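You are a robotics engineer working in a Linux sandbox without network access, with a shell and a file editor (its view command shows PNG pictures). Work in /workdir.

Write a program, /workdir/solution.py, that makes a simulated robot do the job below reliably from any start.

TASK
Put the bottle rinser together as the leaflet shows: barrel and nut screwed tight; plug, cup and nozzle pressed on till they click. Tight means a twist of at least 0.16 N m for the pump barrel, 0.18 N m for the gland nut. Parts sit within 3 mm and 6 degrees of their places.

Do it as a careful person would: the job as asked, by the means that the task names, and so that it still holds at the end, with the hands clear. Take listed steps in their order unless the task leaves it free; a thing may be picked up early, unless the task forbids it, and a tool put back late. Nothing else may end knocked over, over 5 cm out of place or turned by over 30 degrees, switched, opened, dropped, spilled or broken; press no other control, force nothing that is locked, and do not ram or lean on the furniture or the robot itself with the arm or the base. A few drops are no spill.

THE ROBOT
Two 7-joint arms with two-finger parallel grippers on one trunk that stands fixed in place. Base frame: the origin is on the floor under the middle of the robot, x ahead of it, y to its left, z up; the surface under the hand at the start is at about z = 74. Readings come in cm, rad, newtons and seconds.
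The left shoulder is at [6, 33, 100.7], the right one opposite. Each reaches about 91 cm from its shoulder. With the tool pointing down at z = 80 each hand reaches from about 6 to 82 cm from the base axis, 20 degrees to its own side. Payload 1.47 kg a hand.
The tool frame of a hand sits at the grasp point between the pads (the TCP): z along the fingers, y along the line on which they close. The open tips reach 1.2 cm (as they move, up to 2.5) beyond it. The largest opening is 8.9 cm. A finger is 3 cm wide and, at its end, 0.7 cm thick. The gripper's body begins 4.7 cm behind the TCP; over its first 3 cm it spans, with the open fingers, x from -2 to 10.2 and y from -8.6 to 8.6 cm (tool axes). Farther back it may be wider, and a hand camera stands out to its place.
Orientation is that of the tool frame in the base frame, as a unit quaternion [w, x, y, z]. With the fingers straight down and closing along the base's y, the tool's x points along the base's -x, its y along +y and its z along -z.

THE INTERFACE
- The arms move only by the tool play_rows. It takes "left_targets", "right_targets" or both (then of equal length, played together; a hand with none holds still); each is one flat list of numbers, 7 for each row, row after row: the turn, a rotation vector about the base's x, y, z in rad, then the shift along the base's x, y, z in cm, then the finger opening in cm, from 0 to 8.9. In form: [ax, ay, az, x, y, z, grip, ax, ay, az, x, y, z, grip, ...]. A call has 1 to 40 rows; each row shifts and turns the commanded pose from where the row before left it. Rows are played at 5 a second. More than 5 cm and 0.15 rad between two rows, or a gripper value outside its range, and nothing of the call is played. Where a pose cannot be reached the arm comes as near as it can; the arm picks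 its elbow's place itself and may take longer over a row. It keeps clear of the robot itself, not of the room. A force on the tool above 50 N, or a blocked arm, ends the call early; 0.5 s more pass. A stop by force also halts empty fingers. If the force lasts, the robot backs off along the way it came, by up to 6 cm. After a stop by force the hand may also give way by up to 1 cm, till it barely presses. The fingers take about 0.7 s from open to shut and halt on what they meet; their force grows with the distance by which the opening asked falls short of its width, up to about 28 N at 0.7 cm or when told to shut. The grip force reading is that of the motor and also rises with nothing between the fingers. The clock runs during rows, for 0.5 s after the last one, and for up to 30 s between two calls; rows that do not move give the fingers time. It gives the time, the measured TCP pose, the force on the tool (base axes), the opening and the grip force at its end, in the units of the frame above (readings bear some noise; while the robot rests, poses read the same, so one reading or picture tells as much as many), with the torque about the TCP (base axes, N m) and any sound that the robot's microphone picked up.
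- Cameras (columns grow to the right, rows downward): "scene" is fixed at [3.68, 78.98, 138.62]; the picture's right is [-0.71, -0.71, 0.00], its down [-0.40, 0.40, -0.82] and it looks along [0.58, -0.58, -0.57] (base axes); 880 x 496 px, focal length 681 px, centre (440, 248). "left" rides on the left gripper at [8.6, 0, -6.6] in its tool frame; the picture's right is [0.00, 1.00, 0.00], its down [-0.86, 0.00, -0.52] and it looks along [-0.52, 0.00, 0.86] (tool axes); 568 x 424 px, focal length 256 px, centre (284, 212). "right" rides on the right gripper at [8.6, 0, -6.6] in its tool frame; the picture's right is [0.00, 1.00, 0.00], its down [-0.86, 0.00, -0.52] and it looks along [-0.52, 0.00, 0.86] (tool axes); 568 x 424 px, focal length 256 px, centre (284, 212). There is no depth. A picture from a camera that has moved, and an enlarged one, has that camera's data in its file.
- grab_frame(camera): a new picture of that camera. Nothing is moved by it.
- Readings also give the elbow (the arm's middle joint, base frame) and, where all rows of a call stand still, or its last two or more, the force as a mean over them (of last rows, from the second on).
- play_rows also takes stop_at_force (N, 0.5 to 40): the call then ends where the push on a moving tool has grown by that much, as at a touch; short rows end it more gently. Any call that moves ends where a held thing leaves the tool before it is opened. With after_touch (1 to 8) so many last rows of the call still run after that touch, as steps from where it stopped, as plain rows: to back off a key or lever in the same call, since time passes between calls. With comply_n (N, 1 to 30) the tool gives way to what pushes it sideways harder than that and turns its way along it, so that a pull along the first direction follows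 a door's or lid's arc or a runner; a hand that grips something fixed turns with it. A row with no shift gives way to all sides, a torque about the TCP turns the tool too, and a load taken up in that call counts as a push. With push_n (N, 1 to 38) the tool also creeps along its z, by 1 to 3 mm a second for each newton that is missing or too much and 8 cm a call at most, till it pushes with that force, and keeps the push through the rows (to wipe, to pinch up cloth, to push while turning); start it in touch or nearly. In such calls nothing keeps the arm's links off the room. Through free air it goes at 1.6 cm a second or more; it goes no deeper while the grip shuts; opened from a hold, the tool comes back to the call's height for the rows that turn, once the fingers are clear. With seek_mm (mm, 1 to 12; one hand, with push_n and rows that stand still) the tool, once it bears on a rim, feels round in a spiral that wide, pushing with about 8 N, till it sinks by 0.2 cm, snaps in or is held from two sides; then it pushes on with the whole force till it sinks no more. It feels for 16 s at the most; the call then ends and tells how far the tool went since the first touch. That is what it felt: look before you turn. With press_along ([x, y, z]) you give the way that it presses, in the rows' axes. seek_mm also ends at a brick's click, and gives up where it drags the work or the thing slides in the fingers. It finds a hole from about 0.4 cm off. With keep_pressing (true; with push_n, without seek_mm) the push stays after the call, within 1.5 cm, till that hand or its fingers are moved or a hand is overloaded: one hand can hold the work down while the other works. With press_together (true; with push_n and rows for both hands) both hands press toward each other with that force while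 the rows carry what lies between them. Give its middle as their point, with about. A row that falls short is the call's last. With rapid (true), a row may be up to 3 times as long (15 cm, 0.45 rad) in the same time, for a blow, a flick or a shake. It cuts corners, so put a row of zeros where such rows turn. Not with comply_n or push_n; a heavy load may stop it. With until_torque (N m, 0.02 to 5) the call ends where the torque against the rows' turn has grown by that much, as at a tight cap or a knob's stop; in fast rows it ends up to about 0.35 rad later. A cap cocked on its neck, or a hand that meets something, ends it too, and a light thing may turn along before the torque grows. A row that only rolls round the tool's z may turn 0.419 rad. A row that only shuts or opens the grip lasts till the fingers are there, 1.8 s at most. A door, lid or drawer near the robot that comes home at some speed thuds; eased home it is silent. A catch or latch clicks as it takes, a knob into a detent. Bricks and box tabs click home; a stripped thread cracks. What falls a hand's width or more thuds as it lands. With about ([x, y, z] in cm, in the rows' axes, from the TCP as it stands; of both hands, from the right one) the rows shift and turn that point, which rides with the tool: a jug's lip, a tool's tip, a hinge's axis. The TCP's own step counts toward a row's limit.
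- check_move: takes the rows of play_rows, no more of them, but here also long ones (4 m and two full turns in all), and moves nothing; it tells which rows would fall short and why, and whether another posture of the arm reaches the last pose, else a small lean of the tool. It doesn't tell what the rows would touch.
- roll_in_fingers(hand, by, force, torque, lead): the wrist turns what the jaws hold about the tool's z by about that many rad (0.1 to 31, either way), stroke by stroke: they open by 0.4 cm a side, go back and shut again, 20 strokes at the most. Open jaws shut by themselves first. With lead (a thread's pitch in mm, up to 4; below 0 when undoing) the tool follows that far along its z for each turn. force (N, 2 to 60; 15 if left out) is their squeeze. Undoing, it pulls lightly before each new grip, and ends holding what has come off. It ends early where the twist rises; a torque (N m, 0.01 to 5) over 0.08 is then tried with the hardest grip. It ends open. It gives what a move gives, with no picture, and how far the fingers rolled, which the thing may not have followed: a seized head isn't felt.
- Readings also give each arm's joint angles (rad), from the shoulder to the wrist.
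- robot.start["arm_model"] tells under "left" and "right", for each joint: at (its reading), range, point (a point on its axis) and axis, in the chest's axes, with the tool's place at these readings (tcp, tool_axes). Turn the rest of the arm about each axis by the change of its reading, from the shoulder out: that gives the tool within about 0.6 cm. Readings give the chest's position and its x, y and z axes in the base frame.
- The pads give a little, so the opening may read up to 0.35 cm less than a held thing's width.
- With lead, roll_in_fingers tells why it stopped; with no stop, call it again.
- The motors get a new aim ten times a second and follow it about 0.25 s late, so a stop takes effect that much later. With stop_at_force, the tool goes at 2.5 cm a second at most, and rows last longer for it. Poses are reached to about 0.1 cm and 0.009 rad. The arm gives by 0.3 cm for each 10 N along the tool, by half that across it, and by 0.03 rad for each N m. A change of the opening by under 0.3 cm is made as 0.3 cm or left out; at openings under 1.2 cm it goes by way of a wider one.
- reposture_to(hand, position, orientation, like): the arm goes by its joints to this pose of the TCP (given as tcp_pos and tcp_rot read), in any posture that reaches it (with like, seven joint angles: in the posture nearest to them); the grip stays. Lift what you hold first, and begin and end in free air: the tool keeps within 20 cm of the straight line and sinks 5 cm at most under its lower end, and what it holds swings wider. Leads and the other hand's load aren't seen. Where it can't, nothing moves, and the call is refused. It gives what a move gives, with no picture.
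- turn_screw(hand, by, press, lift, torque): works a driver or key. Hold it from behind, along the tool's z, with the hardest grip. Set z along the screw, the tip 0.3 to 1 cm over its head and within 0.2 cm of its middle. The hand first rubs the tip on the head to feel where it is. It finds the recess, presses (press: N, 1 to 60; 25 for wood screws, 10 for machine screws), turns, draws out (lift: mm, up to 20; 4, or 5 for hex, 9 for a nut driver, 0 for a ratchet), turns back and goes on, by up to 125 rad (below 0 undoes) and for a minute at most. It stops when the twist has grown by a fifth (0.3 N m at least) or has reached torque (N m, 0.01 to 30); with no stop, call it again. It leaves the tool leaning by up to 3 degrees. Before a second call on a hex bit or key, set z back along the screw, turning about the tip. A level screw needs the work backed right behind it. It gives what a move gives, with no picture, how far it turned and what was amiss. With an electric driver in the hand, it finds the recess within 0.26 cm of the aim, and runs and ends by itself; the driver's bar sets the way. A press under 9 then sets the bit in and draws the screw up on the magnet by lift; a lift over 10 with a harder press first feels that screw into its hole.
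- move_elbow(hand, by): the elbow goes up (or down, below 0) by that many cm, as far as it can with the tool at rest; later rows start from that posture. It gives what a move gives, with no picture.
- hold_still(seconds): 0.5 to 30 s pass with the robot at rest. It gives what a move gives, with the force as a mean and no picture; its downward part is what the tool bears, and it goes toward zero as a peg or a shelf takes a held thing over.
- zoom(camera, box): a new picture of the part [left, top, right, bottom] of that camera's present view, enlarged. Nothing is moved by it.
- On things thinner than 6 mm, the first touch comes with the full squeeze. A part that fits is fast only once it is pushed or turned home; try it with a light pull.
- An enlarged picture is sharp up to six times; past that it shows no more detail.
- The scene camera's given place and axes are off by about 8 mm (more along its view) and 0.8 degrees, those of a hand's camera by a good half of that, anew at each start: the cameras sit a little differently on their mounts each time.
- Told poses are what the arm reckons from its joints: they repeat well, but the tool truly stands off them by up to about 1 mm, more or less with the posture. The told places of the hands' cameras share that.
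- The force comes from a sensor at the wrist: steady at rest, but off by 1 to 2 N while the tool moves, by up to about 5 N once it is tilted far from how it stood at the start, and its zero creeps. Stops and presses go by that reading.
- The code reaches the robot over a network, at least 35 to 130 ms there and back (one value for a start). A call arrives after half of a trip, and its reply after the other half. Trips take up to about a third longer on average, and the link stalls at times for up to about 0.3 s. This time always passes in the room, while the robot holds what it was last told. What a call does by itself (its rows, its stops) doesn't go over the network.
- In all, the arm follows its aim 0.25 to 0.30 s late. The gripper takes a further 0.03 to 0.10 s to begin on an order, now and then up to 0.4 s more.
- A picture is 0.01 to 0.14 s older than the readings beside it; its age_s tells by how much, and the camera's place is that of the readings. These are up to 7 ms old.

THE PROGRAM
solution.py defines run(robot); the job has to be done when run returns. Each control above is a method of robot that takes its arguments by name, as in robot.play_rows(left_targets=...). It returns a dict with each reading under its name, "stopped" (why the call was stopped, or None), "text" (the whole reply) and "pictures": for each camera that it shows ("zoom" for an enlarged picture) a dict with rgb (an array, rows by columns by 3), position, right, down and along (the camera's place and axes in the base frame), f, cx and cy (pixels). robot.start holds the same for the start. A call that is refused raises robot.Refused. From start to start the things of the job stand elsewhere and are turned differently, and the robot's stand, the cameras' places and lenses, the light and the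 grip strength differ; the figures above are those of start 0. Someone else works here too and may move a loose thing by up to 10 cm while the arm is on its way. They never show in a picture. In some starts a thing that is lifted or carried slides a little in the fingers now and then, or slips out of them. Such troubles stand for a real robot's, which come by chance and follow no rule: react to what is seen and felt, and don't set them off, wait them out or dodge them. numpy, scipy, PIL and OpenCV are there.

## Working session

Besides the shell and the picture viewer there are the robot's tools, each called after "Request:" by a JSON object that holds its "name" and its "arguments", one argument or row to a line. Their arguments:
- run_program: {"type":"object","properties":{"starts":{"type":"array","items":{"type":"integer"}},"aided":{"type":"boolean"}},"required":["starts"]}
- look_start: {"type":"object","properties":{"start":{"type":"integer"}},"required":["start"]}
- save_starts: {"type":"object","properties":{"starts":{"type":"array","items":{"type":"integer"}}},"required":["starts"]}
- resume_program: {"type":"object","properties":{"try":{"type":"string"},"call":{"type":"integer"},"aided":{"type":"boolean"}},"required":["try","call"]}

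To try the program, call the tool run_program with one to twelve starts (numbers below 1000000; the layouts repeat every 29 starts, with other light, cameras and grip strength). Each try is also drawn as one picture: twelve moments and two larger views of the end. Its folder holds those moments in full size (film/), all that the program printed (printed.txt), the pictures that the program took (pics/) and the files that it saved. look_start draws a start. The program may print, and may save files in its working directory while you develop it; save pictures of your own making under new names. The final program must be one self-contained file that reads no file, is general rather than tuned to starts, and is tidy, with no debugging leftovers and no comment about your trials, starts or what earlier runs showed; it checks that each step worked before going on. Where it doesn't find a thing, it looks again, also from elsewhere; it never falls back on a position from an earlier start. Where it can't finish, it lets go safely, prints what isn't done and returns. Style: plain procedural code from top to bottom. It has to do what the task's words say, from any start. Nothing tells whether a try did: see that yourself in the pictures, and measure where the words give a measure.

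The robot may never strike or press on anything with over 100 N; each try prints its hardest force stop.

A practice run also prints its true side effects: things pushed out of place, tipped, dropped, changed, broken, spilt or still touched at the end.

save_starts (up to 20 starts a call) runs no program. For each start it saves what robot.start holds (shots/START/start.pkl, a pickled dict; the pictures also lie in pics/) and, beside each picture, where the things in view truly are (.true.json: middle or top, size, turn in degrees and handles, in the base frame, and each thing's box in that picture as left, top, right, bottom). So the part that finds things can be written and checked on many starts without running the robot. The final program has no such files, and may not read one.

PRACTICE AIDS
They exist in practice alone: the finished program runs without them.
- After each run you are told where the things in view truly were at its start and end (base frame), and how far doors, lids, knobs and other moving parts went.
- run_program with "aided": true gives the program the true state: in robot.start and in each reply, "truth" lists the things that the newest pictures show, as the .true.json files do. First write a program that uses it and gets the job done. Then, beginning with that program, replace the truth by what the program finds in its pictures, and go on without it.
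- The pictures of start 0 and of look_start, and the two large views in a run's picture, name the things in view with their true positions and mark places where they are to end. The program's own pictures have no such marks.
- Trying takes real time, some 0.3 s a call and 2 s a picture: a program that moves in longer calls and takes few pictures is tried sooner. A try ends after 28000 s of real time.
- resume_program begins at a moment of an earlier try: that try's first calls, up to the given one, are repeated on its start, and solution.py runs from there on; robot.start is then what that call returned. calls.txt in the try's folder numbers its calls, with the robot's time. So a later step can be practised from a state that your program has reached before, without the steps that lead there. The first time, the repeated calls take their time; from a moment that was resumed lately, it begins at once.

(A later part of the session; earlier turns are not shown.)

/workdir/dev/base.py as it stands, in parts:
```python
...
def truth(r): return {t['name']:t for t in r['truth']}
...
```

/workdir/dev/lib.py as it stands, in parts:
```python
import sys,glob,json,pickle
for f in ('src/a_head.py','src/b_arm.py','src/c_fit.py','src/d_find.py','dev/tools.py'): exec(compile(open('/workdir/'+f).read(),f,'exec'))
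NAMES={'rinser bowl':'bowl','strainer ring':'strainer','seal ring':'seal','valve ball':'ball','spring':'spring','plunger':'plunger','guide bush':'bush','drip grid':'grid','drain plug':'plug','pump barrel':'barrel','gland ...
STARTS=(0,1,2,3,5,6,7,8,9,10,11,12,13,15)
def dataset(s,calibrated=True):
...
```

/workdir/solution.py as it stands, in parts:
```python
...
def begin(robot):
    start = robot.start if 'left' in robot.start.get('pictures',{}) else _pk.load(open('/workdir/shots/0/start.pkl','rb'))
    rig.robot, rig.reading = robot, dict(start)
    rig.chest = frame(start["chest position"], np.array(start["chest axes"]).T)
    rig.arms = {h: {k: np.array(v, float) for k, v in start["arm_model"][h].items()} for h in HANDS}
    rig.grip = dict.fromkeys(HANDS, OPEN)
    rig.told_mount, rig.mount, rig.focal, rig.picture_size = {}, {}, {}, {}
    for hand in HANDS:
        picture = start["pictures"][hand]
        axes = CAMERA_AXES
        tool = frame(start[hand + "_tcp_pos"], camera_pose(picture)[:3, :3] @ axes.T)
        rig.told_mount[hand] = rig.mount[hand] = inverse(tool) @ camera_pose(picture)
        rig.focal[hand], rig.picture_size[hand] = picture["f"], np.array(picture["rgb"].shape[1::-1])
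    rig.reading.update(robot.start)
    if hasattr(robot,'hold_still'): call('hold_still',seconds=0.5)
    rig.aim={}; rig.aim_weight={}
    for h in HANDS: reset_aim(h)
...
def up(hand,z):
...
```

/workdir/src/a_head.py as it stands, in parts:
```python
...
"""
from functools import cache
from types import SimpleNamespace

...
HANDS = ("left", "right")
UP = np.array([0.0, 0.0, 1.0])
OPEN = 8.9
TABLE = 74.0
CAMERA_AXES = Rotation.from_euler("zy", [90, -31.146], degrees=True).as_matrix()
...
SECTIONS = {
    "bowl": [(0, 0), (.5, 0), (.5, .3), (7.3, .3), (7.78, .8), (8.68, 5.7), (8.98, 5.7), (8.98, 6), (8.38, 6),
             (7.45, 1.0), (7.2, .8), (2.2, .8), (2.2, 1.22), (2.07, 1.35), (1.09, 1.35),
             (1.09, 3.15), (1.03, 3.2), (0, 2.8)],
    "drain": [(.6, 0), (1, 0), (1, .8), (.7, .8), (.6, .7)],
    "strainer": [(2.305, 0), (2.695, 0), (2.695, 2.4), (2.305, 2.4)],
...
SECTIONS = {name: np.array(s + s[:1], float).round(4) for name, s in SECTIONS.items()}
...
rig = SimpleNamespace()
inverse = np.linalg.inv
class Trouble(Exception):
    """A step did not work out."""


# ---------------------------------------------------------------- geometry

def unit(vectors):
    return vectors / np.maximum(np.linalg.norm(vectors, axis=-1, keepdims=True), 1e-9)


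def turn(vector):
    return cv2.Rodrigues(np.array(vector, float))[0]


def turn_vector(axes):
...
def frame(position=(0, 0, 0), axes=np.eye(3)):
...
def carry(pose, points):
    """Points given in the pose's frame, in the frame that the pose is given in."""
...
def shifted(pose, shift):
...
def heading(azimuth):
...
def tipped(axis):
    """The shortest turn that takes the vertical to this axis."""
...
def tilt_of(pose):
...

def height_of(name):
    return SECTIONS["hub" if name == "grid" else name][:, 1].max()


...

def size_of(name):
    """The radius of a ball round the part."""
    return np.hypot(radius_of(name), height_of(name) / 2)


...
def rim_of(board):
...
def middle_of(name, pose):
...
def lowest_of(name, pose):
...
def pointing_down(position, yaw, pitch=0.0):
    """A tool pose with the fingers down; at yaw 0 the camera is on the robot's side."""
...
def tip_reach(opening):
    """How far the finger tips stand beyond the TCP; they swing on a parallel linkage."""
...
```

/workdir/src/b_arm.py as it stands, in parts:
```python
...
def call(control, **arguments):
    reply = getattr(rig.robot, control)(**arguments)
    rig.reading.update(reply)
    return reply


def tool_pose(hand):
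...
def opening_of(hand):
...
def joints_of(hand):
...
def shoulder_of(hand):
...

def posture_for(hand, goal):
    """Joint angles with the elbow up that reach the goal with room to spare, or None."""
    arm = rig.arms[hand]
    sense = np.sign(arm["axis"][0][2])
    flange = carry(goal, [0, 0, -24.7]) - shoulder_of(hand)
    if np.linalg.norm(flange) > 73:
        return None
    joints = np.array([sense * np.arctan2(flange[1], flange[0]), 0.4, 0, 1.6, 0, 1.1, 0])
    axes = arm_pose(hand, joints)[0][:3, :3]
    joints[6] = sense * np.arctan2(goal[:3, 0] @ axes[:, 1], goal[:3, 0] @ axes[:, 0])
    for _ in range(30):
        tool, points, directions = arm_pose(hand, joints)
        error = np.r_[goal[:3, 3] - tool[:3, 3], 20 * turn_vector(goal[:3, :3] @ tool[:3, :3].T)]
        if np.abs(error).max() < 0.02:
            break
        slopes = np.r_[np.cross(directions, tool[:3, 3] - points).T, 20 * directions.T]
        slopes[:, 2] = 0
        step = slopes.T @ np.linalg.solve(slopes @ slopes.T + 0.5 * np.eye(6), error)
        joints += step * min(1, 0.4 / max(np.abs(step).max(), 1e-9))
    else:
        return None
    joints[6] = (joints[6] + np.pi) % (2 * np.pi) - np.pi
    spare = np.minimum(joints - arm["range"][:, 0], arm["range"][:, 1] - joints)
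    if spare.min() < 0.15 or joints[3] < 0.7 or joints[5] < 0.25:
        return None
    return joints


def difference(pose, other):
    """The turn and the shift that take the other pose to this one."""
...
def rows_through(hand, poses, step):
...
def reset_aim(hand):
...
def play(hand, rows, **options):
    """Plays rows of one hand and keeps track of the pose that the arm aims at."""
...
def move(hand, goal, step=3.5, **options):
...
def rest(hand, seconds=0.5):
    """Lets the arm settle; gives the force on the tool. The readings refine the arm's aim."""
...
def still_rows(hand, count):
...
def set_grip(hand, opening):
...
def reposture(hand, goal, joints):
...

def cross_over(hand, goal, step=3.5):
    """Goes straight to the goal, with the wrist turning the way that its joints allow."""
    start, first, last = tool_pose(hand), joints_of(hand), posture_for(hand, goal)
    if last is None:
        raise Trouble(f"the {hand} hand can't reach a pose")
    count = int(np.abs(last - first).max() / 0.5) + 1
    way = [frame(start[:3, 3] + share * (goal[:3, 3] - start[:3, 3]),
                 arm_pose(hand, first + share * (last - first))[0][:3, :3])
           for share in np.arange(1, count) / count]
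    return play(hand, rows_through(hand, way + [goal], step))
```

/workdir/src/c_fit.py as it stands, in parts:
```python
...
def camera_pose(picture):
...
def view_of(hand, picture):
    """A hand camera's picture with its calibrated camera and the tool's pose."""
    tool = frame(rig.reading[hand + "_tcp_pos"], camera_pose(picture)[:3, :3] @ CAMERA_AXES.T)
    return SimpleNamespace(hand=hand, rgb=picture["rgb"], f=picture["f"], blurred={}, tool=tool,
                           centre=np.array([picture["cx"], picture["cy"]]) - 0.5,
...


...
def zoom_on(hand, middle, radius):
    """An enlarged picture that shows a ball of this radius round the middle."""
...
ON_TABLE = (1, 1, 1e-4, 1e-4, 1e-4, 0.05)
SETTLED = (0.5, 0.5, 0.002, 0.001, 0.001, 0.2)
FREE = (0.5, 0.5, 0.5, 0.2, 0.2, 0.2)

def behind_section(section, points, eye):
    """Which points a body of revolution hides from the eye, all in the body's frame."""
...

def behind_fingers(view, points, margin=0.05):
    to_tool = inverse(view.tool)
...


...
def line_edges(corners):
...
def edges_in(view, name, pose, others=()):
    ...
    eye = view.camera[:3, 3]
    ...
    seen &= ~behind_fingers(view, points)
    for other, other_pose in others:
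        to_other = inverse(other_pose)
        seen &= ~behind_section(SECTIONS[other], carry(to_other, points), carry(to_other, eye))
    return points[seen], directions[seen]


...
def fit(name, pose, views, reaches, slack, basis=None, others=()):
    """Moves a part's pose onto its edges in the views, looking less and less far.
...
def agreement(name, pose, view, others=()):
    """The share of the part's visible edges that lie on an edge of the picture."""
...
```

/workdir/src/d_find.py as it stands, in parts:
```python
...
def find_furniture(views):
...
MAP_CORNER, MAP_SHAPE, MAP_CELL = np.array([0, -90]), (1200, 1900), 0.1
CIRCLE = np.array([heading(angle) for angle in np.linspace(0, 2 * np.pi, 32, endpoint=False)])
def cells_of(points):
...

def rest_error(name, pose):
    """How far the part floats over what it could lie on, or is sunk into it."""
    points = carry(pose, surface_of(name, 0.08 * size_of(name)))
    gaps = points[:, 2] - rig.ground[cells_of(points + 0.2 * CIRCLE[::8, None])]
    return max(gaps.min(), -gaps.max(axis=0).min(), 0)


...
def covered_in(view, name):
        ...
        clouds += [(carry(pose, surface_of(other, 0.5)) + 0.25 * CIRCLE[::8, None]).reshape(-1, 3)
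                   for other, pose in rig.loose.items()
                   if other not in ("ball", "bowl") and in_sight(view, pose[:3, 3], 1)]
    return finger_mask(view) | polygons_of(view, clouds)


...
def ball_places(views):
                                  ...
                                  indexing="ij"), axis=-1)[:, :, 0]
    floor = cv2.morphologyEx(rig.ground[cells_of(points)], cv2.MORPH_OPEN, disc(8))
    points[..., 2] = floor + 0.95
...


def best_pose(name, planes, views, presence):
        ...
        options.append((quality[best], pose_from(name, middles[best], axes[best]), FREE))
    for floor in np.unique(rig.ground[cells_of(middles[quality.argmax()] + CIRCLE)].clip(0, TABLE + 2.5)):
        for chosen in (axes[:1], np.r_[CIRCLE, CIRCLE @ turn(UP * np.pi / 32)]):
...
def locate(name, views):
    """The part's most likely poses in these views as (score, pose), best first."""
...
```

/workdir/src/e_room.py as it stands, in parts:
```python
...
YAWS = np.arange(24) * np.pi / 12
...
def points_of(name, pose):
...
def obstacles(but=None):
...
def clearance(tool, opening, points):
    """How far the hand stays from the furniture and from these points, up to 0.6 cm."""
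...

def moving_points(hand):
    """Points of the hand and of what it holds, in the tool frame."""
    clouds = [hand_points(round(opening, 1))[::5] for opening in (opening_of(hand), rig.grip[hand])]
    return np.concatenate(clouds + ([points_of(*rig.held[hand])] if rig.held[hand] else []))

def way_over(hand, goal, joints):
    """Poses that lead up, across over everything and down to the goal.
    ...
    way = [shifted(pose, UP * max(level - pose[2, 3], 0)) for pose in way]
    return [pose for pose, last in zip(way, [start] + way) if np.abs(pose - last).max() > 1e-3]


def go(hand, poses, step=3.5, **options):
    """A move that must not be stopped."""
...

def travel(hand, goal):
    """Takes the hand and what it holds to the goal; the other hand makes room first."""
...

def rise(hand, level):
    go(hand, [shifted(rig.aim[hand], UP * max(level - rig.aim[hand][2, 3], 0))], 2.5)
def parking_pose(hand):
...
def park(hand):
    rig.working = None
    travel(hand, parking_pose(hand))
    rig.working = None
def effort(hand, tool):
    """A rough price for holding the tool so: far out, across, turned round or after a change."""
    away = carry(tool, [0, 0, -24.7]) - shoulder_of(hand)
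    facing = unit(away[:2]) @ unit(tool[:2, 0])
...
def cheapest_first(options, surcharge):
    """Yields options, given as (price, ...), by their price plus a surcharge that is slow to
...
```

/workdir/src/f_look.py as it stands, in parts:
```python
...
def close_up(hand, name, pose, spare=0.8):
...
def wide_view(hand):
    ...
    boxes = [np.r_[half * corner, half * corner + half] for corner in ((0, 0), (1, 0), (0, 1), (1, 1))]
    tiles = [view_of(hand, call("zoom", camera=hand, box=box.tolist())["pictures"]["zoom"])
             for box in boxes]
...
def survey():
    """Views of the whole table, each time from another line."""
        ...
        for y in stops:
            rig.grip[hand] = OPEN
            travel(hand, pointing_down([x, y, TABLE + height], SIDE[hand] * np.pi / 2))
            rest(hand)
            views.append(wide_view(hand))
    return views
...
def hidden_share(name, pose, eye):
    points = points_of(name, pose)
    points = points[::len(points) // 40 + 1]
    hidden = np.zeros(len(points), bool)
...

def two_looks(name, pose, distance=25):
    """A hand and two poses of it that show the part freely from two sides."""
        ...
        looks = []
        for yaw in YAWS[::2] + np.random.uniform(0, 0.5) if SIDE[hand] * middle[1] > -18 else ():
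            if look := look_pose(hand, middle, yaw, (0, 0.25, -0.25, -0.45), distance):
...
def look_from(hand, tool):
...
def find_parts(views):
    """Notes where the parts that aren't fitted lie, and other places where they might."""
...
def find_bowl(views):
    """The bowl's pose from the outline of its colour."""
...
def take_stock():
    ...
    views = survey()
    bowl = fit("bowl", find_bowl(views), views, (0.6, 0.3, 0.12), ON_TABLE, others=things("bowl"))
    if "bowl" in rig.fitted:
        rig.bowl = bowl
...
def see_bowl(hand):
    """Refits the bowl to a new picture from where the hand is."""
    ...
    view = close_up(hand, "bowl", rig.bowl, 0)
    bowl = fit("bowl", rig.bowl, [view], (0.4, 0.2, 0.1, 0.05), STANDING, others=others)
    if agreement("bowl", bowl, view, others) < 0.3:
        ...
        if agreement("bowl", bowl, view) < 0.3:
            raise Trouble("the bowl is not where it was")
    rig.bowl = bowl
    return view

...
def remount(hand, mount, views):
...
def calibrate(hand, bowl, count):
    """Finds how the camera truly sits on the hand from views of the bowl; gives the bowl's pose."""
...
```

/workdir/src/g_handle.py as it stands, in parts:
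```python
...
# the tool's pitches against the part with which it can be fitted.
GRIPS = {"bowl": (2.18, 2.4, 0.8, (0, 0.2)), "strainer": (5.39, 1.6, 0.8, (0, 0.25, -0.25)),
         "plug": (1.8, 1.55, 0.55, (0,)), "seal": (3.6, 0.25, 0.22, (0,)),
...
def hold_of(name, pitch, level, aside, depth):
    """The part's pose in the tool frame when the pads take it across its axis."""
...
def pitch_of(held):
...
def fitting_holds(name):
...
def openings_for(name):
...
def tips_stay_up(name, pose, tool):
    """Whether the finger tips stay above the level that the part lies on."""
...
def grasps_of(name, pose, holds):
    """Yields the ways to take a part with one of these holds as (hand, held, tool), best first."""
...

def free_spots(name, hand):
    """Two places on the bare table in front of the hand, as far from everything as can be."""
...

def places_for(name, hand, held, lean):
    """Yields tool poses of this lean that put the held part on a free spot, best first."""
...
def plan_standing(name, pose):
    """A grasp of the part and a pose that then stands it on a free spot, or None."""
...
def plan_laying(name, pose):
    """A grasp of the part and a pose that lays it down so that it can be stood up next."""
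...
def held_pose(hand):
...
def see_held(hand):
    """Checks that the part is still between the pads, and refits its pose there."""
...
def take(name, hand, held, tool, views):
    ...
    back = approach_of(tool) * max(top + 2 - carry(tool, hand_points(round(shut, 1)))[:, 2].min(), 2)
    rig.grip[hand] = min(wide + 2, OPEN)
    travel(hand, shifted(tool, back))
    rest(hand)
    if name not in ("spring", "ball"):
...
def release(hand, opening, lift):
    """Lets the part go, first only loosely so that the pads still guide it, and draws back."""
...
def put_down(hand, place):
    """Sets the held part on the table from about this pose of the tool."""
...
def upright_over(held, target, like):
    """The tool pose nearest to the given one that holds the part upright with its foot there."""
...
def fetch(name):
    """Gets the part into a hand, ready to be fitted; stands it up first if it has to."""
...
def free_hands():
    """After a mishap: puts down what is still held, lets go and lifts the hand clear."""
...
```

```bash
cd /workdir && cat > src/h_job.py <<'E'


# ---------------------------------------------------------------- fitting a part

# What guides each part in, then heights of the part's foot over the table: just above the guide,
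# how far it is lowered, below which it has entered, and where it ends up.
SEATS = {"strainer": ("bowl", 1.65, 0.6, 1.02, 0.8), "plug": ("drain", 2.0, 0.9, 1.75, 0.85),
         "seal": ("bowl", 3.35, 3.35, 3.6, 1.35), "barrel": ("bowl", 3.55, 2.5, 3.0, 1.87),
         "ball": ("barrel", 9.7, 9.2, 9.45, 2.9), "spring": ("barrel", 9.7, 6.5, 8.8, 3.15),
         "plunger": ("barrel", 9.7, 7.6, 9.2, 7.68), "bush": ("plunger", 17.5, 8.8, 16.4, 8.76),
         "nut": ("bush", 10.3, 9.45, 9.65, 8.51), "grid": ("nut", 10.0, 5.2, 5.8, 5.45),
         "cup": ("plunger", 17.5, 12.2, 16.4, 12.45), "nozzle": ("plunger", 17.5, 16.2, 17.0, 16.15)}
LEAD = 0.3


def fitted_pose(name):
    return shifted(rig.bowl, rig.drain + 0.8 * UP if name == "drain" else rig.fitted[name])


def over_seat(name, height):
    return rig.bowl[:3, 3] + (rig.drain if name == "plug" else 0) + height * UP


def stack_top():
    return max([3.2] + [shift[2] + height_of(name) for name, shift in rig.fitted.items() if name != "bowl"])


def align(hand, goal, point, within=0.03):
    """Brings a point of the tool exactly over its place; a hop each time frees the joints."""
    aim = goal
    for count in range(10):
        go(hand, [shifted(aim, 0.4 * UP), aim][count == 0:], 1.0)
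        rest(hand)
        off = (carry(tool_pose(hand), point) - carry(goal, point)) * [1, 1, 0]
        if np.linalg.norm(off) < within + 0.003 * count:
            break
        aim = shifted(rig.aim[hand], (aim - rig.aim[hand])[:3, 3] - 0.4 * off)


def fitting_pose(hand, name):
    """A good pose of the tool with the held part over its seat."""
    held, options, joints = rig.held[hand][1], [], joints_of(hand)
    yaws = [(0, yaw) for yaw in YAWS]
    if name == "plug":
        azimuth = np.arctan2(rig.drain[1], rig.drain[0])
        yaws = [(3 * abs(off) + 0.4 * flip, azimuth + off + flip * np.pi)
                for off in (0, -0.12, 0.12, -0.24, 0.24) for flip in (0, 1)]
    for price, yaw in yaws:
        tool = upright_over(held, over_seat(name, SEATS[name][1]), pointing_down((0, 0, 0), yaw))
        options.append((price + effort(hand, tool), tool))

    def turning(tool):
        posture = posture_for(hand, tool)
        return None if posture is None else 0.05 * abs(posture[6] - joints[6])

    for tool, in cheapest_first(options, turning):
        return tool
    raise Trouble(f"the {hand} hand can't reach the seat of the {name}")


def hover(hand, name):
    """Holds the part over the rinser and looks at both; gives the middle of the part's guide."""
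    guide, tool = SEATS[name][0], fitting_pose(hand, name)
    for _ in range(3):
        before = rig.bowl
        travel(hand, upright_over(rig.held[hand][1], over_seat(name, stack_top() + 5), tool))
        rest(hand)
        see_held(hand)
        see_bowl(hand)
        if np.linalg.norm(rig.bowl - before) < 1.5:
            break
    pose, others = fitted_pose(guide), things(guide) + [(name, held_pose(hand))]
    view = zoom_on(hand, pose[:3, 3] + UP * (2.5 if guide == "bowl" else height_of(guide) - 0.8), 3.4)
    seen = fit(guide, pose, [view], (0.2, 0.1, 0.05, 0.03), (0.1, 0.1, 0.005, 1e-4, 1e-4, 1e-4),
               others=others)
    if agreement(guide, seen, view, others) < 0.3:
        seen = pose
    return np.array([*seen[:2, 3], TABLE])


def put_on(name):
    """Fetches the part and lowers it into its seat; gives the hand, which still holds it."""
    hand = fetch(name)
    _, entry, bottom, entered, _ = SEATS[name]
    for aside in ((0, 0), (0, 0), (0.15, 0), (-0.15, 0), (0, 0.15), (0, -0.15)):
        middle = hover(hand, name)
        held = rig.held[hand][1]
        goal = upright_over(held, middle + entry * UP, rig.aim[hand])
        goal = shifted(goal, goal[:3, :2] @ aside * [1, 1, 0])
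        go(hand, [shifted(goal, UP * (rig.aim[hand] - goal)[2, 3])])
        if not move(hand, goal, 0.5, stop_at_force=4)["stopped"]:
            align(hand, goal, held[:3, 3])
            if bottom < entry:
                move(hand, shifted(rig.aim[hand], UP * (bottom - entry)),
                     0.25 if entry - bottom < 3 else 0.4, stop_at_force=3)
                rest(hand)
            if held_pose(hand)[2, 3] < TABLE + entered:
                return hand
    raise Trouble(f"the {name} won't go in")


def leave(hand, lift=2):
    """Lets go of a part that is in its seat."""
    name = rig.held[hand][0]
    rig.fitted[name] = over_seat(name, SEATS[name][4]) - rig.bowl[:3, 3]
    release(hand, {"seal": 5.5, "plug": 2.7}.get(name, openings_for(name)[0]), lift)


def unfit(name, why):
    """Counts the part as loose again, so that it is looked for and fitted anew."""
    rig.loose[name] = fitted_pose(name)
    del rig.fitted[name]
    raise Trouble(why)


def inspect(name, guesses):
    """Looks at a fitted part from two sides; gives its pose against the bowl, if it is there."""
    hand, tools = two_looks(name, shifted(rig.bowl, guesses[0][:3, 3]), 14 + 1.4 * size_of(name))
    views, of_bowl = [], []
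    for tool in tools:
        look_from(hand, tool)
        of_bowl.append(see_bowl(hand))
        views.append(close_up(hand, name, shifted(rig.bowl, guesses[0][:3, 3]), 1.5))
    bowl = fit("bowl", rig.bowl, of_bowl, (0.1, 0.05), UPRIGHT, others=things("bowl"))
    rig.bowl, others = frame([*bowl[:2, 3], TABLE]), things(name)
    poses = [fit(name, bowl @ guess, views, (0.25, 0.12, 0.06, 0.04), (0.3, 0.3, 0.4, 0.1, 0.1, 1e-4),
                 others=others) for guess in guesses]
    scores = [np.mean([agreement(name, pose, view, others) for view in views]) for pose in poses]
    return inverse(bowl) @ poses[np.argmax(scores)] if max(scores) > 0.3 else None


def seat_guesses(name, *heights):
    return [frame(over_seat(name, height) - rig.bowl[:3, 3]) for height in (SEATS[name][4], *heights)]


def is_seated(name, pose):
    """Whether a pose against the bowl is the part's seat; if so, it is noted."""
    if pose is None:
        return False
    off = pose[:3, 3] - seat_guesses(name)[0][:3, 3]
    if np.linalg.norm(off[:2]) > 0.24 or abs(off[2]) > 0.22 or tilt_of(pose) > 0.075:
        return False
    rig.fitted[name] = pose[:3, 3]
    return True


def lay_in(name):
    """A part that only has to be laid or slid in."""
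    if name not in rig.fitted:
        leave(put_on(name))
    if not is_seated(name, inspect(name, seat_guesses(name, SEATS[name][4] + 0.55))):
        unfit(name, f"the {name} doesn't sit right")


def point_fingers(opening, tips, yaws):
    """Brings the working hand's finger tips just over a place; gives the hand and its pose there."""
    hand = rig.working
    for yaw in yaws:
        tool = pointing_down(tips + UP * tip_reach(opening), yaw)
        if posture_for(hand, tool) is not None:
            travel(hand, shifted(tool, UP * 1.5), opening)
            align(hand, rig.aim[hand], [0, 0, 2.5], 0.06)
            return hand, tool
    raise Trouble(f"the {hand} hand can't reach into the bowl")


def lay_in_seal(name):
    """The soft seal is dropped over the boss; if it hangs askew, its high side is brushed down."""
    if name not in rig.fitted:
        leave(put_on(name))
    askew = [frame(2.69 * UP - 0.11 * way, tipped(0.81 * UP - 0.59 * way)) for way in CIRCLE[::2]]
    for _ in range(4):
        pose = inspect(name, seat_guesses(name) + askew)
        if is_seated(name, pose):
            return
        if pose is None or np.linalg.norm(pose[:2, 3]) > 0.8:
            break
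        high = -unit(pose[:3, 2] * [1, 1, 0])
        azimuth = np.arctan2(high[1], high[0])
        hand, tool = point_fingers(0, over_seat(name, 3.33) - 2 * high, (azimuth, azimuth + np.pi))
        move(hand, tool, 0.5, stop_at_force=3)
        move(hand, shifted(tool, 1.8 * high), 0.3, stop_at_force=3)
    unfit(name, "the seal doesn't lie flat round the boss")


def look_down_barrel():
    hand = rig.working
    tool = frame(axes=rig.aim[hand][:3, :3])
    look_from(hand, shifted(tool, over_seat("barrel", 23) - (tool @ rig.mount[hand])[:3, 3]))
    return zoom_on(hand, over_seat("barrel", 8), 1.8)


def drop_in(name):
    """The ball and the spring vanish in the barrel, so they are looked for down its bore."""
    if name not in rig.fitted:
        leave(put_on(name))
    view = look_down_barrel()
    if not shows_in_bore(view, name):
        unfit(name, f"the {name} is not in the barrel")


def shows_in_bore(view, name):
    return True


# ---------------------------------------------------------------- pressing and screwing

def downward(hand):
    """The way to press; it leans a little, as the arm gives under the load."""
    return (-UP - 0.2 * unit((rig.bowl[:3, 3] - shoulder_of(hand)) * [1, 1, 0])).tolist()


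def press(hand):
    """Pushes down harder and harder and then eases off; tells whether it clicked."""
    idle, clicks = rest(hand)[2], rig.clicks
    for force in (12, 17, 22, 27):
        if rig.clicks == clicks:
            play(hand, still_rows(hand, 5), push_n=force, press_along=downward(hand))
    for _ in range(12):
        load = rest(hand)[2] - idle
        if load < 2.5:
            break
        move(hand, shifted(rig.aim[hand], UP * max(0.03 * load, 0.3)))
    return rig.clicks > clicks


def press_on(name):
    """A part that has to click; if it didn't in the grip, the finger tips press on its top."""
    if name not in rig.fitted:
        hand = put_on(name)
        if press(hand):
            rig.clicked.add(name)
        leave(hand)
    for _ in range(3):
        pose = inspect(name, seat_guesses(name, SEATS[name][4] + 0.65))
        if name in rig.clicked and is_seated(name, pose):
            return
        if pose is None or tilt_of(pose) > 0.2 or np.linalg.norm((pose - seat_guesses(name)[0])[:2, 3]) > 0.35:
            break
        rig.fitted[name] = pose[:3, 3]
        azimuth = np.arctan2(rig.drain[1], rig.drain[0])
        hand, tool = point_fingers(4.4 if name == "cup" else 0,
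                                   carry(rig.bowl @ pose, height_of(name) * UP), (azimuth, azimuth + np.pi))
        move(hand, shifted(tool, -0.4 * UP), 0.3, stop_at_force=3)
        if press(hand) or is_seated(name, pose):
            rig.clicked.add(name)
    if name in rig.clicked:
        raise Trouble(f"the {name} clicked but isn't seen in its seat")
    unfit(name, f"the {name} did not click in")


def orbit(hand, name, angle, lead=0.0):
    """Rows that take the tool round a fitted part's axis, sinking by the lead at each turn."""
    count, axis = int(abs(angle) / 0.135) + 1, fitted_pose(name)
    return rows_through(hand, [axis @ frame(UP * lead * a / (2 * np.pi), turn(UP * a)) @ inverse(axis)
                               @ rig.aim[hand] for a in angle * np.arange(1, count + 1) / count], 3)


def twist_on(hand, name):
    force = rest(hand)
    lever = (tool_pose(hand) - fitted_pose(name))[:3, 3] / 100
    return rig.reading[hand + "_torque"][2] + np.cross(lever, force)[2]


def tighten(hand, name):
    """Twists the part home while pressing down, so that the table holds the bowl.

    Gives the twist that was reached.
    """
    idle = twist = twist_on(hand, name)
    set_grip(hand, 0)
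    play(hand, still_rows(hand, 3), push_n=12, press_along=downward(hand))
    for push in np.repeat([12, 16, 20, 24], 5).tolist():
        angle = 0.13 if twist - idle < 0.08 else 0.04
        play(hand, orbit(hand, name, -angle) + still_rows(hand, 1), push_n=push, press_along=downward(hand))
        twist = twist_on(hand, name)
        if twist - idle > 0.29:
            break
    set_grip(hand, openings_for(name)[0])
    return twist - max(idle, twist_on(hand, name))


def turning_pose(hand, name):
    """The tool's pose at the start of a stroke; round the nut it leans, to miss the plunger."""
    held = hold_of(name, -0.32, 0.75, -0.9, 0.45) if name == "nut" else fitting_holds(name)[0][1]
    away = fitted_pose(name)[:3, 3] - shoulder_of(hand)
    return fitted_pose(name) @ frame(axes=turn(UP * (np.arctan2(away[1], away[0]) - np.pi + 2))) @ inverse(held)


def see_screwed(hand, name):
    """Measures how high a part stands on its thread."""
    see_bowl(hand)
    pose, others = fitted_pose(name), things(name)
    view = close_up(hand, name, pose)
    poses = [fit(name, shifted(pose, UP * off), [view], (0.2, 0.1, 0.05), (0.1, 0.1, 0.4, 0.02, 0.02, 1e-4),
                 others=others) for off in (0, 0.4, -0.4)]
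    scores = [agreement(name, pose, view, others) for pose in poses]
    if max(scores) < 0.3 or tilt_of(poses[np.argmax(scores)]) > 0.1:
        if rig.fitted[name][2] > SEATS[name][4] + 0.65:
            unfit(name, f"the {name} is not on its thread")
        raise Trouble(f"the {name} isn't seen on its thread")
    rig.fitted[name] = middle_of(name, poses[np.argmax(scores)]) - UP * height_of(name) / 2 - rig.bowl[:3, 3]


def screw_on(name):
    """Runs the part down its thread stroke by stroke, and tightens it."""
    wide, seat = openings_for(name)[0], SEATS[name][4]
    if name not in rig.fitted:
        hand = put_on(name)
        if name == "barrel":
            rig.fitted[name] = (held_pose(hand) - rig.bowl)[:3, 3]
            play(hand, orbit(hand, name, -1.0, LEAD), until_torque=0.08)
        leave(hand)
        rig.fitted[name] = UP * (seat + 0.85)
    hand, firm = rig.working, False
    tool = turning_pose(hand, name)
    travel(hand, shifted(tool, UP * (stack_top() + 1 - rig.fitted[name][2])), wide)
    rest(hand)
    see_screwed(hand, name)
    for _ in range(12):
        tool = turning_pose(hand, name)
        if move(hand, tool, 0.5, stop_at_force=5)["stopped"]:
            raise Trouble(f"the fingers met something on their way round the {name}")
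        align(hand, tool, carry(inverse(tool), middle_of(name, fitted_pose(name))), 0.05)
        if rig.fitted[name][2] < seat + (0.22 if firm else 0.06):
            if tighten(hand, name) > 0.23:
                return see_screwed(hand, name)
        else:
            set_grip(hand, 0)
            firm = bool(play(hand, orbit(hand, name, -4, LEAD), until_torque=0.08)["stopped"])
            set_grip(hand, wide)
        turned = turn_vector(tool[:3, :3] @ rig.aim[hand][:3, :3].T)[2]
        play(hand, orbit(hand, name, (turned + 1) % (2 * np.pi) - 1))
        rest(hand)
        see_screwed(hand, name)
    raise Trouble(f"the {name} won't tighten")


# ---------------------------------------------------------------- the job

def begin(robot):
    start = robot.start
    rig.robot, rig.reading = robot, dict(start)
    rig.chest = frame(start["chest position"], np.array(start["chest axes"]).T)
    rig.arms = {hand: {key: np.array(value, float) for key, value in start["arm_model"][hand].items()}
                for hand in HANDS}
    rig.mount, rig.focal, rig.picture_size, rig.aim, rig.aim_weight = {}, {}, {}, {}, {}
    for hand in HANDS:
        picture = start["pictures"][hand]
        camera = camera_pose(picture)
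        rig.mount[hand] = inverse(frame(start[hand + "_tcp_pos"], camera[:3, :3] @ CAMERA_AXES.T)) @ camera
        rig.focal[hand], rig.picture_size[hand] = picture["f"], np.array(picture["rgb"].shape[1::-1])
        reset_aim(hand)
    rig.grip, rig.held, rig.working = dict.fromkeys(HANDS, OPEN), dict.fromkeys(HANDS), None
    rig.loose, rig.fitted, rig.clicked, rig.clicks, rig.surveys = {}, {}, set(), 0, 0
    rig.ground = np.full(MAP_SHAPE, TABLE, np.float32)
    rig.chance = np.random.default_rng(0)


def get_ready():
    """Looks over the table, calibrates both hand cameras on the bowl and finds everything."""
    for hand in HANDS:
        reposture(hand, parking_pose(hand), posture_for(hand, parking_pose(hand)))
    views = survey()
    find_furniture(views)
    rig.loose["bowl"] = find_bowl(views)
    for hand in ("right", "left"):
        rig.loose["bowl"] = calibrate(hand, rig.loose["bowl"], 4)
        remount(hand, rig.mount[hand], views)
    find_furniture(views)
    find_parts(views)


def find_drain(views):
    places = [shifted(rig.bowl, 5.39 * heading(angle) + 0.8 * UP) for angle in np.arange(0, 6.28, 0.09)]
    others = [("bowl", rig.bowl)]
    scores = [sum(agreement("drain", fit("drain", place, [view], (0.15,), SETTLED), view, others)
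                  for view in views[:2]) for place in places]
    drain = fit("drain", places[np.argmax(scores)], views, (0.2, 0.1, 0.05), SETTLED, others=others)
    if max(agreement("drain", drain, view, others) for view in views) < 0.35:
        raise Trouble("the drain is not seen in the bowl")
    rig.drain = (drain - rig.bowl)[:3, 3] * [1, 1, 0]


def set_up_bowl(name):
    """Brings the bowl to a free place where both hands can work all round it."""
    if name not in rig.fitted:
        hand = fetch(name)
        spots = np.array([(x, y, TABLE) for x in (35, 36, 37, 38) for y in range(-8, 11)])
        room = room_round(spots, name) - 0.1 * np.abs(spots - [37, 1, TABLE]).sum(axis=1)
        put_down(hand, upright_over(rig.held[hand][1], spots[room.argmax()], rig.aim[hand]))
        rig.bowl, rig.fitted[name] = frame([*rig.loose.pop(name)[:2, 3], TABLE]), np.zeros(3)
    for hand in (rig.working, *(other for other in HANDS if other != rig.working)):
        rig.bowl = frame([*calibrate(hand, rig.bowl, 6)[:2, 3], TABLE])
    hand, tools = two_looks(name, rig.bowl, 24)
    views = []
    for tool in tools:
        look_from(hand, tool)
        views.append(see_bowl(hand))
    find_drain(views)


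STEPS = (("bowl", set_up_bowl), ("strainer", lay_in), ("plug", press_on), ("seal", lay_in_seal),
         ("barrel", screw_on), ("ball", drop_in), ("spring", drop_in), ("plunger", lay_in),
         ("bush", lay_in), ("nut", screw_on), ("grid", lay_in), ("cup", press_on), ("nozzle", press_on))


def persist(step, *arguments):
    """Tries a step again after each mishap; tells whether it was done in the end."""
    for _ in range(6):
        try:
            step(*arguments)
            return True
        except (Trouble, rig.robot.Refused) as trouble:
            print(trouble)
            free_hands()
            if isinstance(trouble, Lost):
                break
    return False


def run(robot):
    begin(robot)
    left = list(STEPS)
    if persist(get_ready):
        while left and persist(left[0][1], left[0][0]):
            del left[0]
    if rig.working:
        persist(park, rig.working)
    print("Not fitted: " + ", ".join(name for name, _ in left) if left else "The rinser is together.")
E
python3 - <<'E'
import re
def sub(f,a,b,n=1):
    s=open(f).read(); assert a in s,(f,a); open(f,'w').write(s.replace(a,b) if n==0 else s.replace(a,b,n))
A,B,C,D,E_,F,G=['/workdir/src/'+x for x in('a_head.py','b_arm.py','c_fit.py','d_find.py','e_room.py','f_look.py','g_handle.py')]
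sub(A,'from functools import cache\n','import heapq\nfrom functools import cache\nfrom itertools import chain, islice, permutations\n')
sub(A,'UP = np','SIDE = {"left": 1, "right": -1}\nUP = np')
sub(A,'''    """A step did not work out."""
''','''    """A step did not work out."""


class Lost(Trouble):
    """A part is gone, so trying again is of no use."""


def things(but=None):
    """The parts whose places are known, as (name, pose)."""
    fitted = [(name, shifted(rig.bowl, shift)) for name, shift in rig.fitted.items()]
    return [(name, pose) for name, pose in [*rig.loose.items(), *fitted] if name != but]
''')
sub(B,'    rig.reading.update(reply)\n','    rig.reading.update(reply)\n    rig.clicks += "snap" in reply["text"]\n')
sub(B,'def posture_for(','''def flange_of(hand, tool):
    """The way from the shoulder to the wrist."""
    return tool[:3, 3] - 24.7 * tool[:3, 2] - shoulder_of(hand)


def within_reach(hand, tool):
    return np.linalg.norm(flange_of(hand, tool)) < 73


def posture_for(''')
sub(B,'''    flange = carry(goal, [0, 0, -24.7]) - shoulder_of(hand)
    if np.linalg.norm(flange) > 73:
''','''    flange = flange_of(hand, goal)
    if not within_reach(hand, goal):
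''')
s=open(B).read(); s=s[:s.index('\n\ndef cross_over')]; open(B,'w').write(s)
sub(C,'FREE = (','UPRIGHT = (1, 1, 1, 1e-4, 1e-4, 1e-4)\nFREE = (')
sub(C,'''    for other, other_pose in others:
        to_other = inverse(other_pose)
        seen &= ~behind_section(SECTIONS[other], carry(to_other, points), carry(to_other, eye))
    return points[seen], directions[seen]
''','''    seen[seen] = ~behind_parts(others, points[seen], eye)
    return points[seen], directions[seen]
''')
sub(C,'def behind_fingers(','''def behind_parts(parts, points, eye):
    hidden, rays = np.zeros(len(points), bool), unit(points - eye)
    for name, pose in parts:
        middle = middle_of(name, pose) - eye
        near = ~hidden & (middle @ middle - (rays @ middle) ** 2 < size_of(name) ** 2)
        if near.any():
            to_part = inverse(pose)
            hidden[near] = behind_section(SECTIONS[name], carry(to_part, points[near]), carry(to_part, eye))
    return hidden


def behind_fingers(''')
sub(A,'def height_of(','@cache\ndef height_of('); sub(A,'def size_of(','@cache\ndef size_of(')
sub(D,'def rest_error(','''def floor_under(points):
    """The height of what a thing would lie on at these places."""
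    floor = rig.ground[cells_of(points)]
    if "bowl" in rig.fitted:
        inside = np.linalg.norm(points[..., :2] - rig.bowl[:2, 3], axis=-1) < 8
        floor = np.where(inside, TABLE + (6.4 if "grid" in rig.fitted else 0.8), floor)
    return floor


def rest_error(''')
sub(D,'rig.ground[cells_of(points + 0.2 * CIRCLE[::8, None])]','floor_under(points + 0.2 * CIRCLE[::8, None])')
sub(D,'''for other, pose in rig.loose.items()
                   if other not in ("ball", "bowl") and''','''for other, pose in things("ball")
                   if other != "bowl" and''')
sub(D,'cv2.morphologyEx(rig.ground[cells_of(points)], ','cv2.morphologyEx(floor_under(points), ')
sub(D,'np.unique(rig.ground[cells_of(middles[quality.argmax()] + CIRCLE)].clip(0, TABLE + 2.5))','np.unique(floor_under(middles[quality.argmax()] + CIRCLE))[:3]')
sub(E_,'carry(tool, [0, 0, -24.7]) - shoulder_of(hand)','flange_of(hand, tool)')
sub(E_,'def moving_points(hand):','def moving_points(hand, wider):')
sub(E_,'(opening_of(hand), rig.grip[hand])]','(opening_of(hand), wider)]')
sub(E_,'def way_over(hand, goal, joints):','def way_over(hand, goal, joints, opening):')
sub(E_,'moving_points(hand)\n','moving_points(hand, opening)\n')
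sub(E_,'    return [pose for pose, last in zip(way, [start] + way) if np.abs(pose - last).max() > 1e-3]\n','    return way[:1] + [pose for last, pose in zip(way, way[1:] + [goal]) if np.abs(pose - last).max() > 1e-3]\n'.replace('for last, pose in zip(way, way[1:] + [goal]) if','for last, pose in zip(way, way[1:]) if'))
s=open(E_).read(); a=s.index('def travel('); b=s.index('def rise(')
s=s[:a]+'''def travel(hand, goal, opening=None):
    """Takes the hand to the goal, changing its opening once it is up; the other makes room first."""
    if rig.working not in (None, hand):
        park(rig.working)
    rig.working, joints = hand, posture_for(hand, goal)
    if joints is None:
        raise Trouble(f"the {hand} hand can't reach a pose")
    opening = rig.grip[hand] if opening is None else opening
    way = way_over(hand, goal, joints, opening)
    if way[0][2, 3] > rig.aim[hand][2, 3] + 0.1:
        go(hand, way[:1], 2.5)
    rig.grip[hand] = opening
    go(hand, way[1:] or way, 3.0 if rig.held[hand] else 4.5)
    if np.linalg.norm(difference(tool_pose(hand), way[-1]) * np.repeat([15, 1], 3)) > 3:
        rise(hand, TABLE + 26)
        reposture(hand, shifted(way[-1], UP * max(TABLE + 26 - way[-1][2, 3], 0)), joints)
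    if np.abs(rig.aim[hand] - goal).max() > 1e-3:
        go(hand, [goal], 2.5)


'''+s[b:]
open(E_,'w').write(s)
sub(E_,'    travel(hand, parking_pose(hand))','    travel(hand, parking_pose(hand), OPEN)')
sub(F,'''            rig.grip[hand] = OPEN
            travel(hand, pointing_down([x, y, TABLE + height], SIDE[hand] * np.pi / 2))
            rest(hand)
''','''            look_from(hand, pointing_down([x, y, TABLE + height], SIDE[hand] * np.pi / 2))
''')
sub(F,'''    rig.grip[hand] = OPEN
    travel(hand, tool)
''','''    travel(hand, tool, OPEN)
''')
s=open(F).read(); a=s.index('    points = points[::len(points) // 40'); b=s.index('def two_looks')
s=s[:a]+'    return behind_parts(things(name), points[::len(points) // 40 + 1], eye).mean()\n\n\n'+s[b:]; open(F,'w').write(s)
sub(F,'np.random.uniform','rig.chance.uniform')
sub(F,'STANDING','UPRIGHT',0)
sub(F,'''            raise Trouble("the bowl is not where it was")
    rig.bowl = bowl
''','''            raise Trouble("the bowl is not where it was")
    rig.bowl = frame([*bowl[:2, 3], TABLE])
''')
sub(F,'''    bowl = fit("bowl", find_bowl(views), views, (0.6, 0.3, 0.12), ON_TABLE, others=things("bowl"))
''','''    bowl = fit("bowl", find_bowl(views), views, (0.6, 0.3, 0.12), (1, 1, 1e-4, 1e-4, 1e-4, 1e-4))
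''')
sub(G,'''    rig.grip[hand] = min(wide + 2, OPEN)
    travel(hand, shifted(tool, back))
''','''    travel(hand, shifted(tool, back), min(wide + 2, OPEN))
''')
s=open(G).read(); a=s.index('def free_spots'); b=s.index('def places_for')
s=s[:a]+'''def room_round(spots, name):
    """How far the part would be from the boards and the other parts at these spots, up to 6 cm."""
    rims = [carry(pose, line_edges(rim_of(board))[0]) for board, pose in rig.boards.items()]
    points = np.concatenate(rims + [obstacles(name)[::3]])
    gaps = np.linalg.norm(spots[:, None, :2] - points[:, :2], axis=2).min(axis=1)
    return np.minimum(gaps - size_of(name), 6)


def free_spots(name, hand):
    """Two places on the bare table in front of the hand, well away from everything."""
    spots = np.array([(x, y * SIDE[hand], TABLE) for x in (34, 37, 40, 43) for y in range(2, 32, 2)])
    room = room_round(spots, name)
    score = room - 0.05 * np.abs(spots[:, :2] - [40, 20 * SIDE[hand]]).sum(axis=1)
    return [spots[index] for index in np.argsort(-score)[:4:3] if room[index] > 1]


'''+s[b:]; open(G,'w').write(s)
E
cat > mk.sh <<'E'
#!/bin/sh
cd /workdir
cat src/[a-h]_*.py "$@" > solution.py
python3 -m py_compile solution.py
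E
sed -i "s#for f in ('src/a_head.py','src/b_arm.py','src/c_fit.py','src/d_find.py','dev/tools.py')#for f in sorted(x[9:] for x in glob.glob('/workdir/src/*.py'))+['dev/tools.py']#" dev/lib.py; ./mk.sh; python3 -m pyflakes solution.py 2>&1 | head
```

```text
python3.13: No module named pyflakes
```

```bash
cd /workdir && cat > tmp/p1.py <<'E'
exec(open('/workdir/dev/lib.py').read())
import time
def setup(s):
    D=dataset(s); st=dict(D.start); st['pictures']=D.pictures
    begin(SimpleNamespace(start=st)); rig.mount=D.mount
    rig.boards,rig.leaflet,rig.ground=pickle.load(open(f'/workdir/data/sv/f{s}.pkl','rb')); rig.loose=pickle.load(open(f'/workdir/data/sv/p{s}.pkl','rb'))
    for n,vs in D.close.items():
        if n!='ball' and D.truth[n]['tilt']>2: rig.loose[n]=locate(n,vs)[0][1]
        elif n in D.upright: rig.loose[n]=D.upright[n]
    rig.loose['ball']=frame(np.array(D.truth['ball']['centre'])-0.7*UP)
    return D
def desc(h,held,t): return f'{h[0]} b{pitch_of(held):.2f} lean{np.degrees(np.arccos(-t[2,2].clip(-1,1))):.0f} roll{np.degrees(t[2,1]):.0f} cl{clearance(t,openings_for(n)[0],obstacles(n)):.2f}'
if __name__=='__main__':
  for s in list(map(int,sys.argv[1:])) or STARTS:
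    D=setup(s); out=[]
    for n,_ in STEPS:
        t0=time.time(); pose=rig.loose[n]; h,_=two_looks(n,pose); t1=time.time(); rig.working=h
        g=next(grasps_of(n,pose,fitting_holds(n)),None)
        if g: 
            if tilt_of(pose)>0.05 or abs(pitch_of(g[1]))>0.01 and n!='grid' or time.time()-t1>1: out.append(f'{n}: direct {desc(*g)} {time.time()-t1:.1f}s')
        else:
            p=plan_standing(n,pose); k='STAND'
            if not p: p=plan_laying(n,pose); k='LAY'
            out.append(f'{n}({np.degrees(tilt_of(pose)):.0f}): '+(f'{k} {desc(*p[:3])} -> {p[3][:2,3].round()} lean{np.degrees(np.arccos(-p[3][2,2].clip(-1,1))):.0f}' if p else 'NONE')+f' {time.time()-t1:.1f}s')
        del rig.loose[n]
        if n=='bowl': rig.bowl=frame([37,1,74]); rig.fitted[n]=np.zeros(3); rig.drain=heading(0)*5.39
        else: rig.fitted[n]=seat_guesses(n)[0][:3,3]
    print(s,f'look {t1-t0:.1f}s',' | '.join(out),flush=True)
E
export OMP_NUM_THREADS=1 OPENBLAS_NUM_THREADS=1; (python3 tmp/p1.py 0 1 2 3 5 6 7 > tmp/o1.txt 2>&1 & python3 tmp/p1.py 8 9 10 11 12 13 15 > tmp/o2.txt 2>&1; wait); cat tmp/o1.txt tmp/o2.txt
```

```text
0 look 0.0s plunger: direct l b0.25 lean14 roll0 cl0.60 0.0s
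1 look 0.1s barrel(0): STAND l b0.45 lean26 roll0 cl0.60 -> [39. 20.] lean26 0.7s | plunger: direct r b0.25 lean14 roll0 cl0.60 0.1s
2 look 0.0s strainer: direct l b-0.25 lean3 roll0 cl0.60 0.1s | plug(90): STAND l b-0.62 lean54 roll0 cl0.60 -> [39. 19.] lean36 0.1s | nut: direct r b-0.00 lean4 roll0 cl0.60 0.0s
3 look 0.1s strainer: direct l b-0.25 lean6 roll0 cl0.60 0.0s | seal: direct l b-0.00 lean24 roll0 cl0.60 0.0s | barrel(90): LAY l b-1.57 lean30 roll-29 cl0.60 -> [40. 20.] lean0 0.5s | nut: direct r b-0.00 lean22 roll0 cl0.60 0.0s | cup(54): LAY r b1.55 lean34 roll0 cl0.60 -> [ 40. -20.] lean34 0.3s
5 look 0.0s barrel(90): STAND l b0.96 lean35 roll0 cl0.60 -> [39. 20.] lean55 0.1s | plunger: direct r b0.25 lean14 roll0 cl0.60 0.2s
6 look 0.0s seal(21): STAND l b-0.00 lean21 roll0 cl0.60 -> [39. 20.] lean0 0.1s | barrel(91): STAND l b-0.62 lean56 roll0 cl0.60 -> [41. 20.] lean36 0.1s | plunger: direct r b0.25 lean14 roll0 cl0.60 0.0s | nut: direct l b-0.00 lean25 roll0 cl0.60 0.1s
7 look 0.1s seal: direct l b-0.00 lean25 roll0 cl0.35 0.0s | barrel(0): STAND l b0.45 lean26 roll-0 cl0.60 -> [39. 20.] lean26 0.4s | ball(0): STAND l b-0.00 lean0 roll0 cl0.60 -> [40. 20.] lean0 0.2s | plunger: direct r b0.25 lean14 roll-0 cl0.60 0.0s | bush: direct r b-0.00 lean40 roll0 cl0.60 0.0s | cup: direct r b0.20 lean11 roll0 cl0.60 0.1s
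8 look 0.1s seal(23): NONE 1.2s | spring(90): LAY r b-1.56 lean15 roll15 cl0.48 -> [ 40. -20.] lean0 1.0s | plunger: direct r b0.25 lean14 roll0 cl0.60 0.0s
9 look 0.0s seal(28): NONE 1.2s | barrel(0): STAND l b0.25 lean14 roll0 cl0.60 -> [40. 20.] lean14 0.6s | plunger: direct r b0.25 lean14 roll0 cl0.60 0.0s | cup: direct r b-0.00 lean56 roll0 cl0.60 0.0s
10 look 0.0s barrel(0): STAND r b0.45 lean26 roll0 cl0.60 -> [ 37. -21.] lean26 0.4s | nut: direct r b-0.00 lean23 roll0 cl0.60 0.0s
11 look 0.0s strainer: direct l b-0.25 lean8 roll0 cl0.60 0.0s | plug(0): STAND l b0.80 lean46 roll0 cl0.12 -> [38. 20.] lean46 15.3s | barrel(90): LAY l b1.87 lean17 roll0 cl0.46 -> [40. 20.] lean17 0.5s | plunger: direct r b0.25 lean14 roll0 cl0.60 0.0s | cup(0): STAND l b0.62 lean36 roll0 cl0.60 -> [39. 20.] lean36 0.2s
12 look 0.1s strainer: direct l b-0.00 lean12 roll0 cl0.60 0.0s | barrel(0): STAND r b0.45 lean26 roll0 cl0.57 -> [ 37. -21.] lean26 0.7s | spring(90): STAND l b0.96 lean38 roll15 cl0.60 -> [39. 22.] lean55 0.4s | plunger: direct r b0.25 lean14 roll0 cl0.60 0.1s | cup: direct r b0.20 lean11 roll0 cl0.60 0.0s
13 look 0.1s strainer: direct l b-0.00 lean16 roll0 cl0.60 0.0s | ball(0): STAND r b-0.00 lean0 roll0 cl0.35 -> [ 41. -20.] lean0 0.6s | nut: direct r b-0.00 lean24 roll0 cl0.60 0.0s | cup(55): STAND r b0.96 lean12 roll-12 cl0.60 -> [ 39. -20.] lean55 0.1s
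15 look 0.1s plunger: direct r b0.25 lean14 roll0 cl0.60 0.0s | bush: direct r b-0.00 lean36 roll0 cl0.60 0.0s | cup: direct l b0.20 lean11 roll0 cl0.60 0.0s
```

```bash
cd /workdir && cat > tmp/p2.py <<'E'
exec(open('/workdir/tmp/p1.py').read().split("if __name__")[0])
for s,n in ((11,'plug'),(8,'seal'),(9,'seal'),(6,'seal'),(7,'ball'),(13,'ball')):
    D=setup(s); pose=rig.loose[n]; print(s,n,pose[:3,3],pose[:3,2],'low',lowest_of(n,pose),D.truth[n]['centre'],middle_of(n,pose),D.truth[n]['tilt'])
    print('  near',[(o,p[:3,3].round(1)) for o,p in things(n) if np.linalg.norm((p-pose)[:2,3])<9])
    for b,B in rig.boards.items(): print('  ',b,carry(inverse(B),pose[:3,3]))
    held=fitting_holds(n)[0][1]; level = turn(UP * np.arctan2(pose[1, 2], pose[0, 2])) @ turn([0, tilt_of(pose), 0])
    r=[]
    for spin in YAWS[:12:2]:
        tool=frame(pose[:3, 3], level @ turn(UP * spin))@inverse(held); Z=np.zeros((0,3))
        r.append((tips_stay_up(n,pose,tool),clearance(tool,openings_for(n)[0],Z),clearance(tool,openings_for(n)[1],Z),clearance(tool,openings_for(n)[0],obstacles(n)).round(2),clearance(tool,openings_for(n)[0],points_of(n,pose)).round(2)))
    print('  ',np.array(r).T)
E
python3 tmp/p2.py
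```

```text
11 plug [62.3 -2.4 75. ] [0. 0. 1.] low 75.0 [62.3, -2.4, 76.2] [62.3   -2.4   76.185] 0
  near [('bush', array([68.7, -4.7, 75. ])), ('barrel', array([60.7, -2.8, 76.7])), ('spring', array([63.7, -9.8, 75. ]))]
   pump board [-6.424  6.306 -0.   ]
   grid board [ -7.309 -46.177  -0.   ]
   [[1.  1.  1.  1.  1.  1. ]
 [0.6 0.6 0.6 0.6 0.6 0.6]
 [0.6 0.6 0.6 0.6 0.6 0.6]
 [0.  0.  0.  0.  0.  0. ]
 [0.6 0.6 0.6 0.6 0.6 0.6]]
8 seal [48.737 43.396 74.669] [-0.391  0.003  0.92 ] low 73.96612475463232 [48.7, 43.3, 74.9] [48.639 43.397 74.9  ] 23
  near []
   pump board [-14.722  47.37   -0.331]
   grid board [-15.255  -3.106  -0.331]
   [[1.   0.   0.   0.   0.   0.  ]
 [0.6  0.   0.   0.   0.   0.  ]
 [0.15 0.   0.   0.   0.   0.  ]
 [0.6  0.   0.   0.   0.   0.  ]
 [0.6  0.   0.   0.   0.   0.  ]]
9 seal [48.748 39.982 74.807] [-0.462 -0.021  0.887] low 73.97564665702826 [48.6, 39.9, 75.0] [48.633 39.976 75.028] 27
  near []
   pump board [-14.786  43.97   -0.193]
   grid board [-14.886  -7.253  -0.193]
   [[1.   0.   0.   0.   0.   0.  ]
 [0.35 0.   0.   0.   0.   0.  ]
 [0.   0.   0.   0.   0.   0.  ]
 [0.35 0.   0.   0.   0.   0.  ]
 [0.35 0.   0.   0.   0.   0.  ]]
6 seal [67.476 20.85  74.589] [-0.059 -0.351  0.934] low 73.94865974987123 [67.4, 20.8, 74.9] [67.461 20.762 74.823] 21
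  near []
   pump board [-3.44  39.855 -0.411]
   grid board [  2.002 -11.889  -0.411]
   [[1.  0.  0.  0.  0.  0. ]
 [0.6 0.  0.  0.  0.  0. ]
 [0.  0.  0.  0.  0.  0. ]
 [0.  0.  0.  0.  0.  0. ]
 [0.6 0.  0.  0.  0.  0. ]]
7 ball [56.6 -1.4 75. ] [0. 0. 1.] low 75.0 [56.6, -1.4, 75.7] [56.6 -1.4 75.7] 0
  near [('nozzle', array([63.4, -7.2, 75. ]))]
   pump board [-11.891   7.619  -0.   ]
   grid board [-13.905 -43.109  -0.   ]
   [[1. 1. 1. 1. 1. 1.]
 [0. 0. 0. 0. 0. 0.]
 [0. 0. 0. 0. 0. 0.]
 [0. 0. 0. 0. 0. 0.]
 [0. 0. 0. 0. 0. 0.]]
13 ball [ 55.4 -26.3  75. ] [0. 0. 1.] low 75.0 [55.4, -26.3, 75.7] [ 55.4 -26.3  75.7] 0
  near [('spring', array([ 54.2, -23. ,  75. ]))]
   pump board [-8.092 -7.554 -0.   ]
   grid board [ -8.147 -57.809  -0.   ]
   [[1.  1.  1.  1.  1.  1. ]
 [0.  0.6 0.  0.  0.  0. ]
 [0.  0.  0.  0.  0.  0. ]
 [0.  0.  0.  0.  0.  0. ]
 [0.  0.6 0.  0.  0.  0. ]]
```

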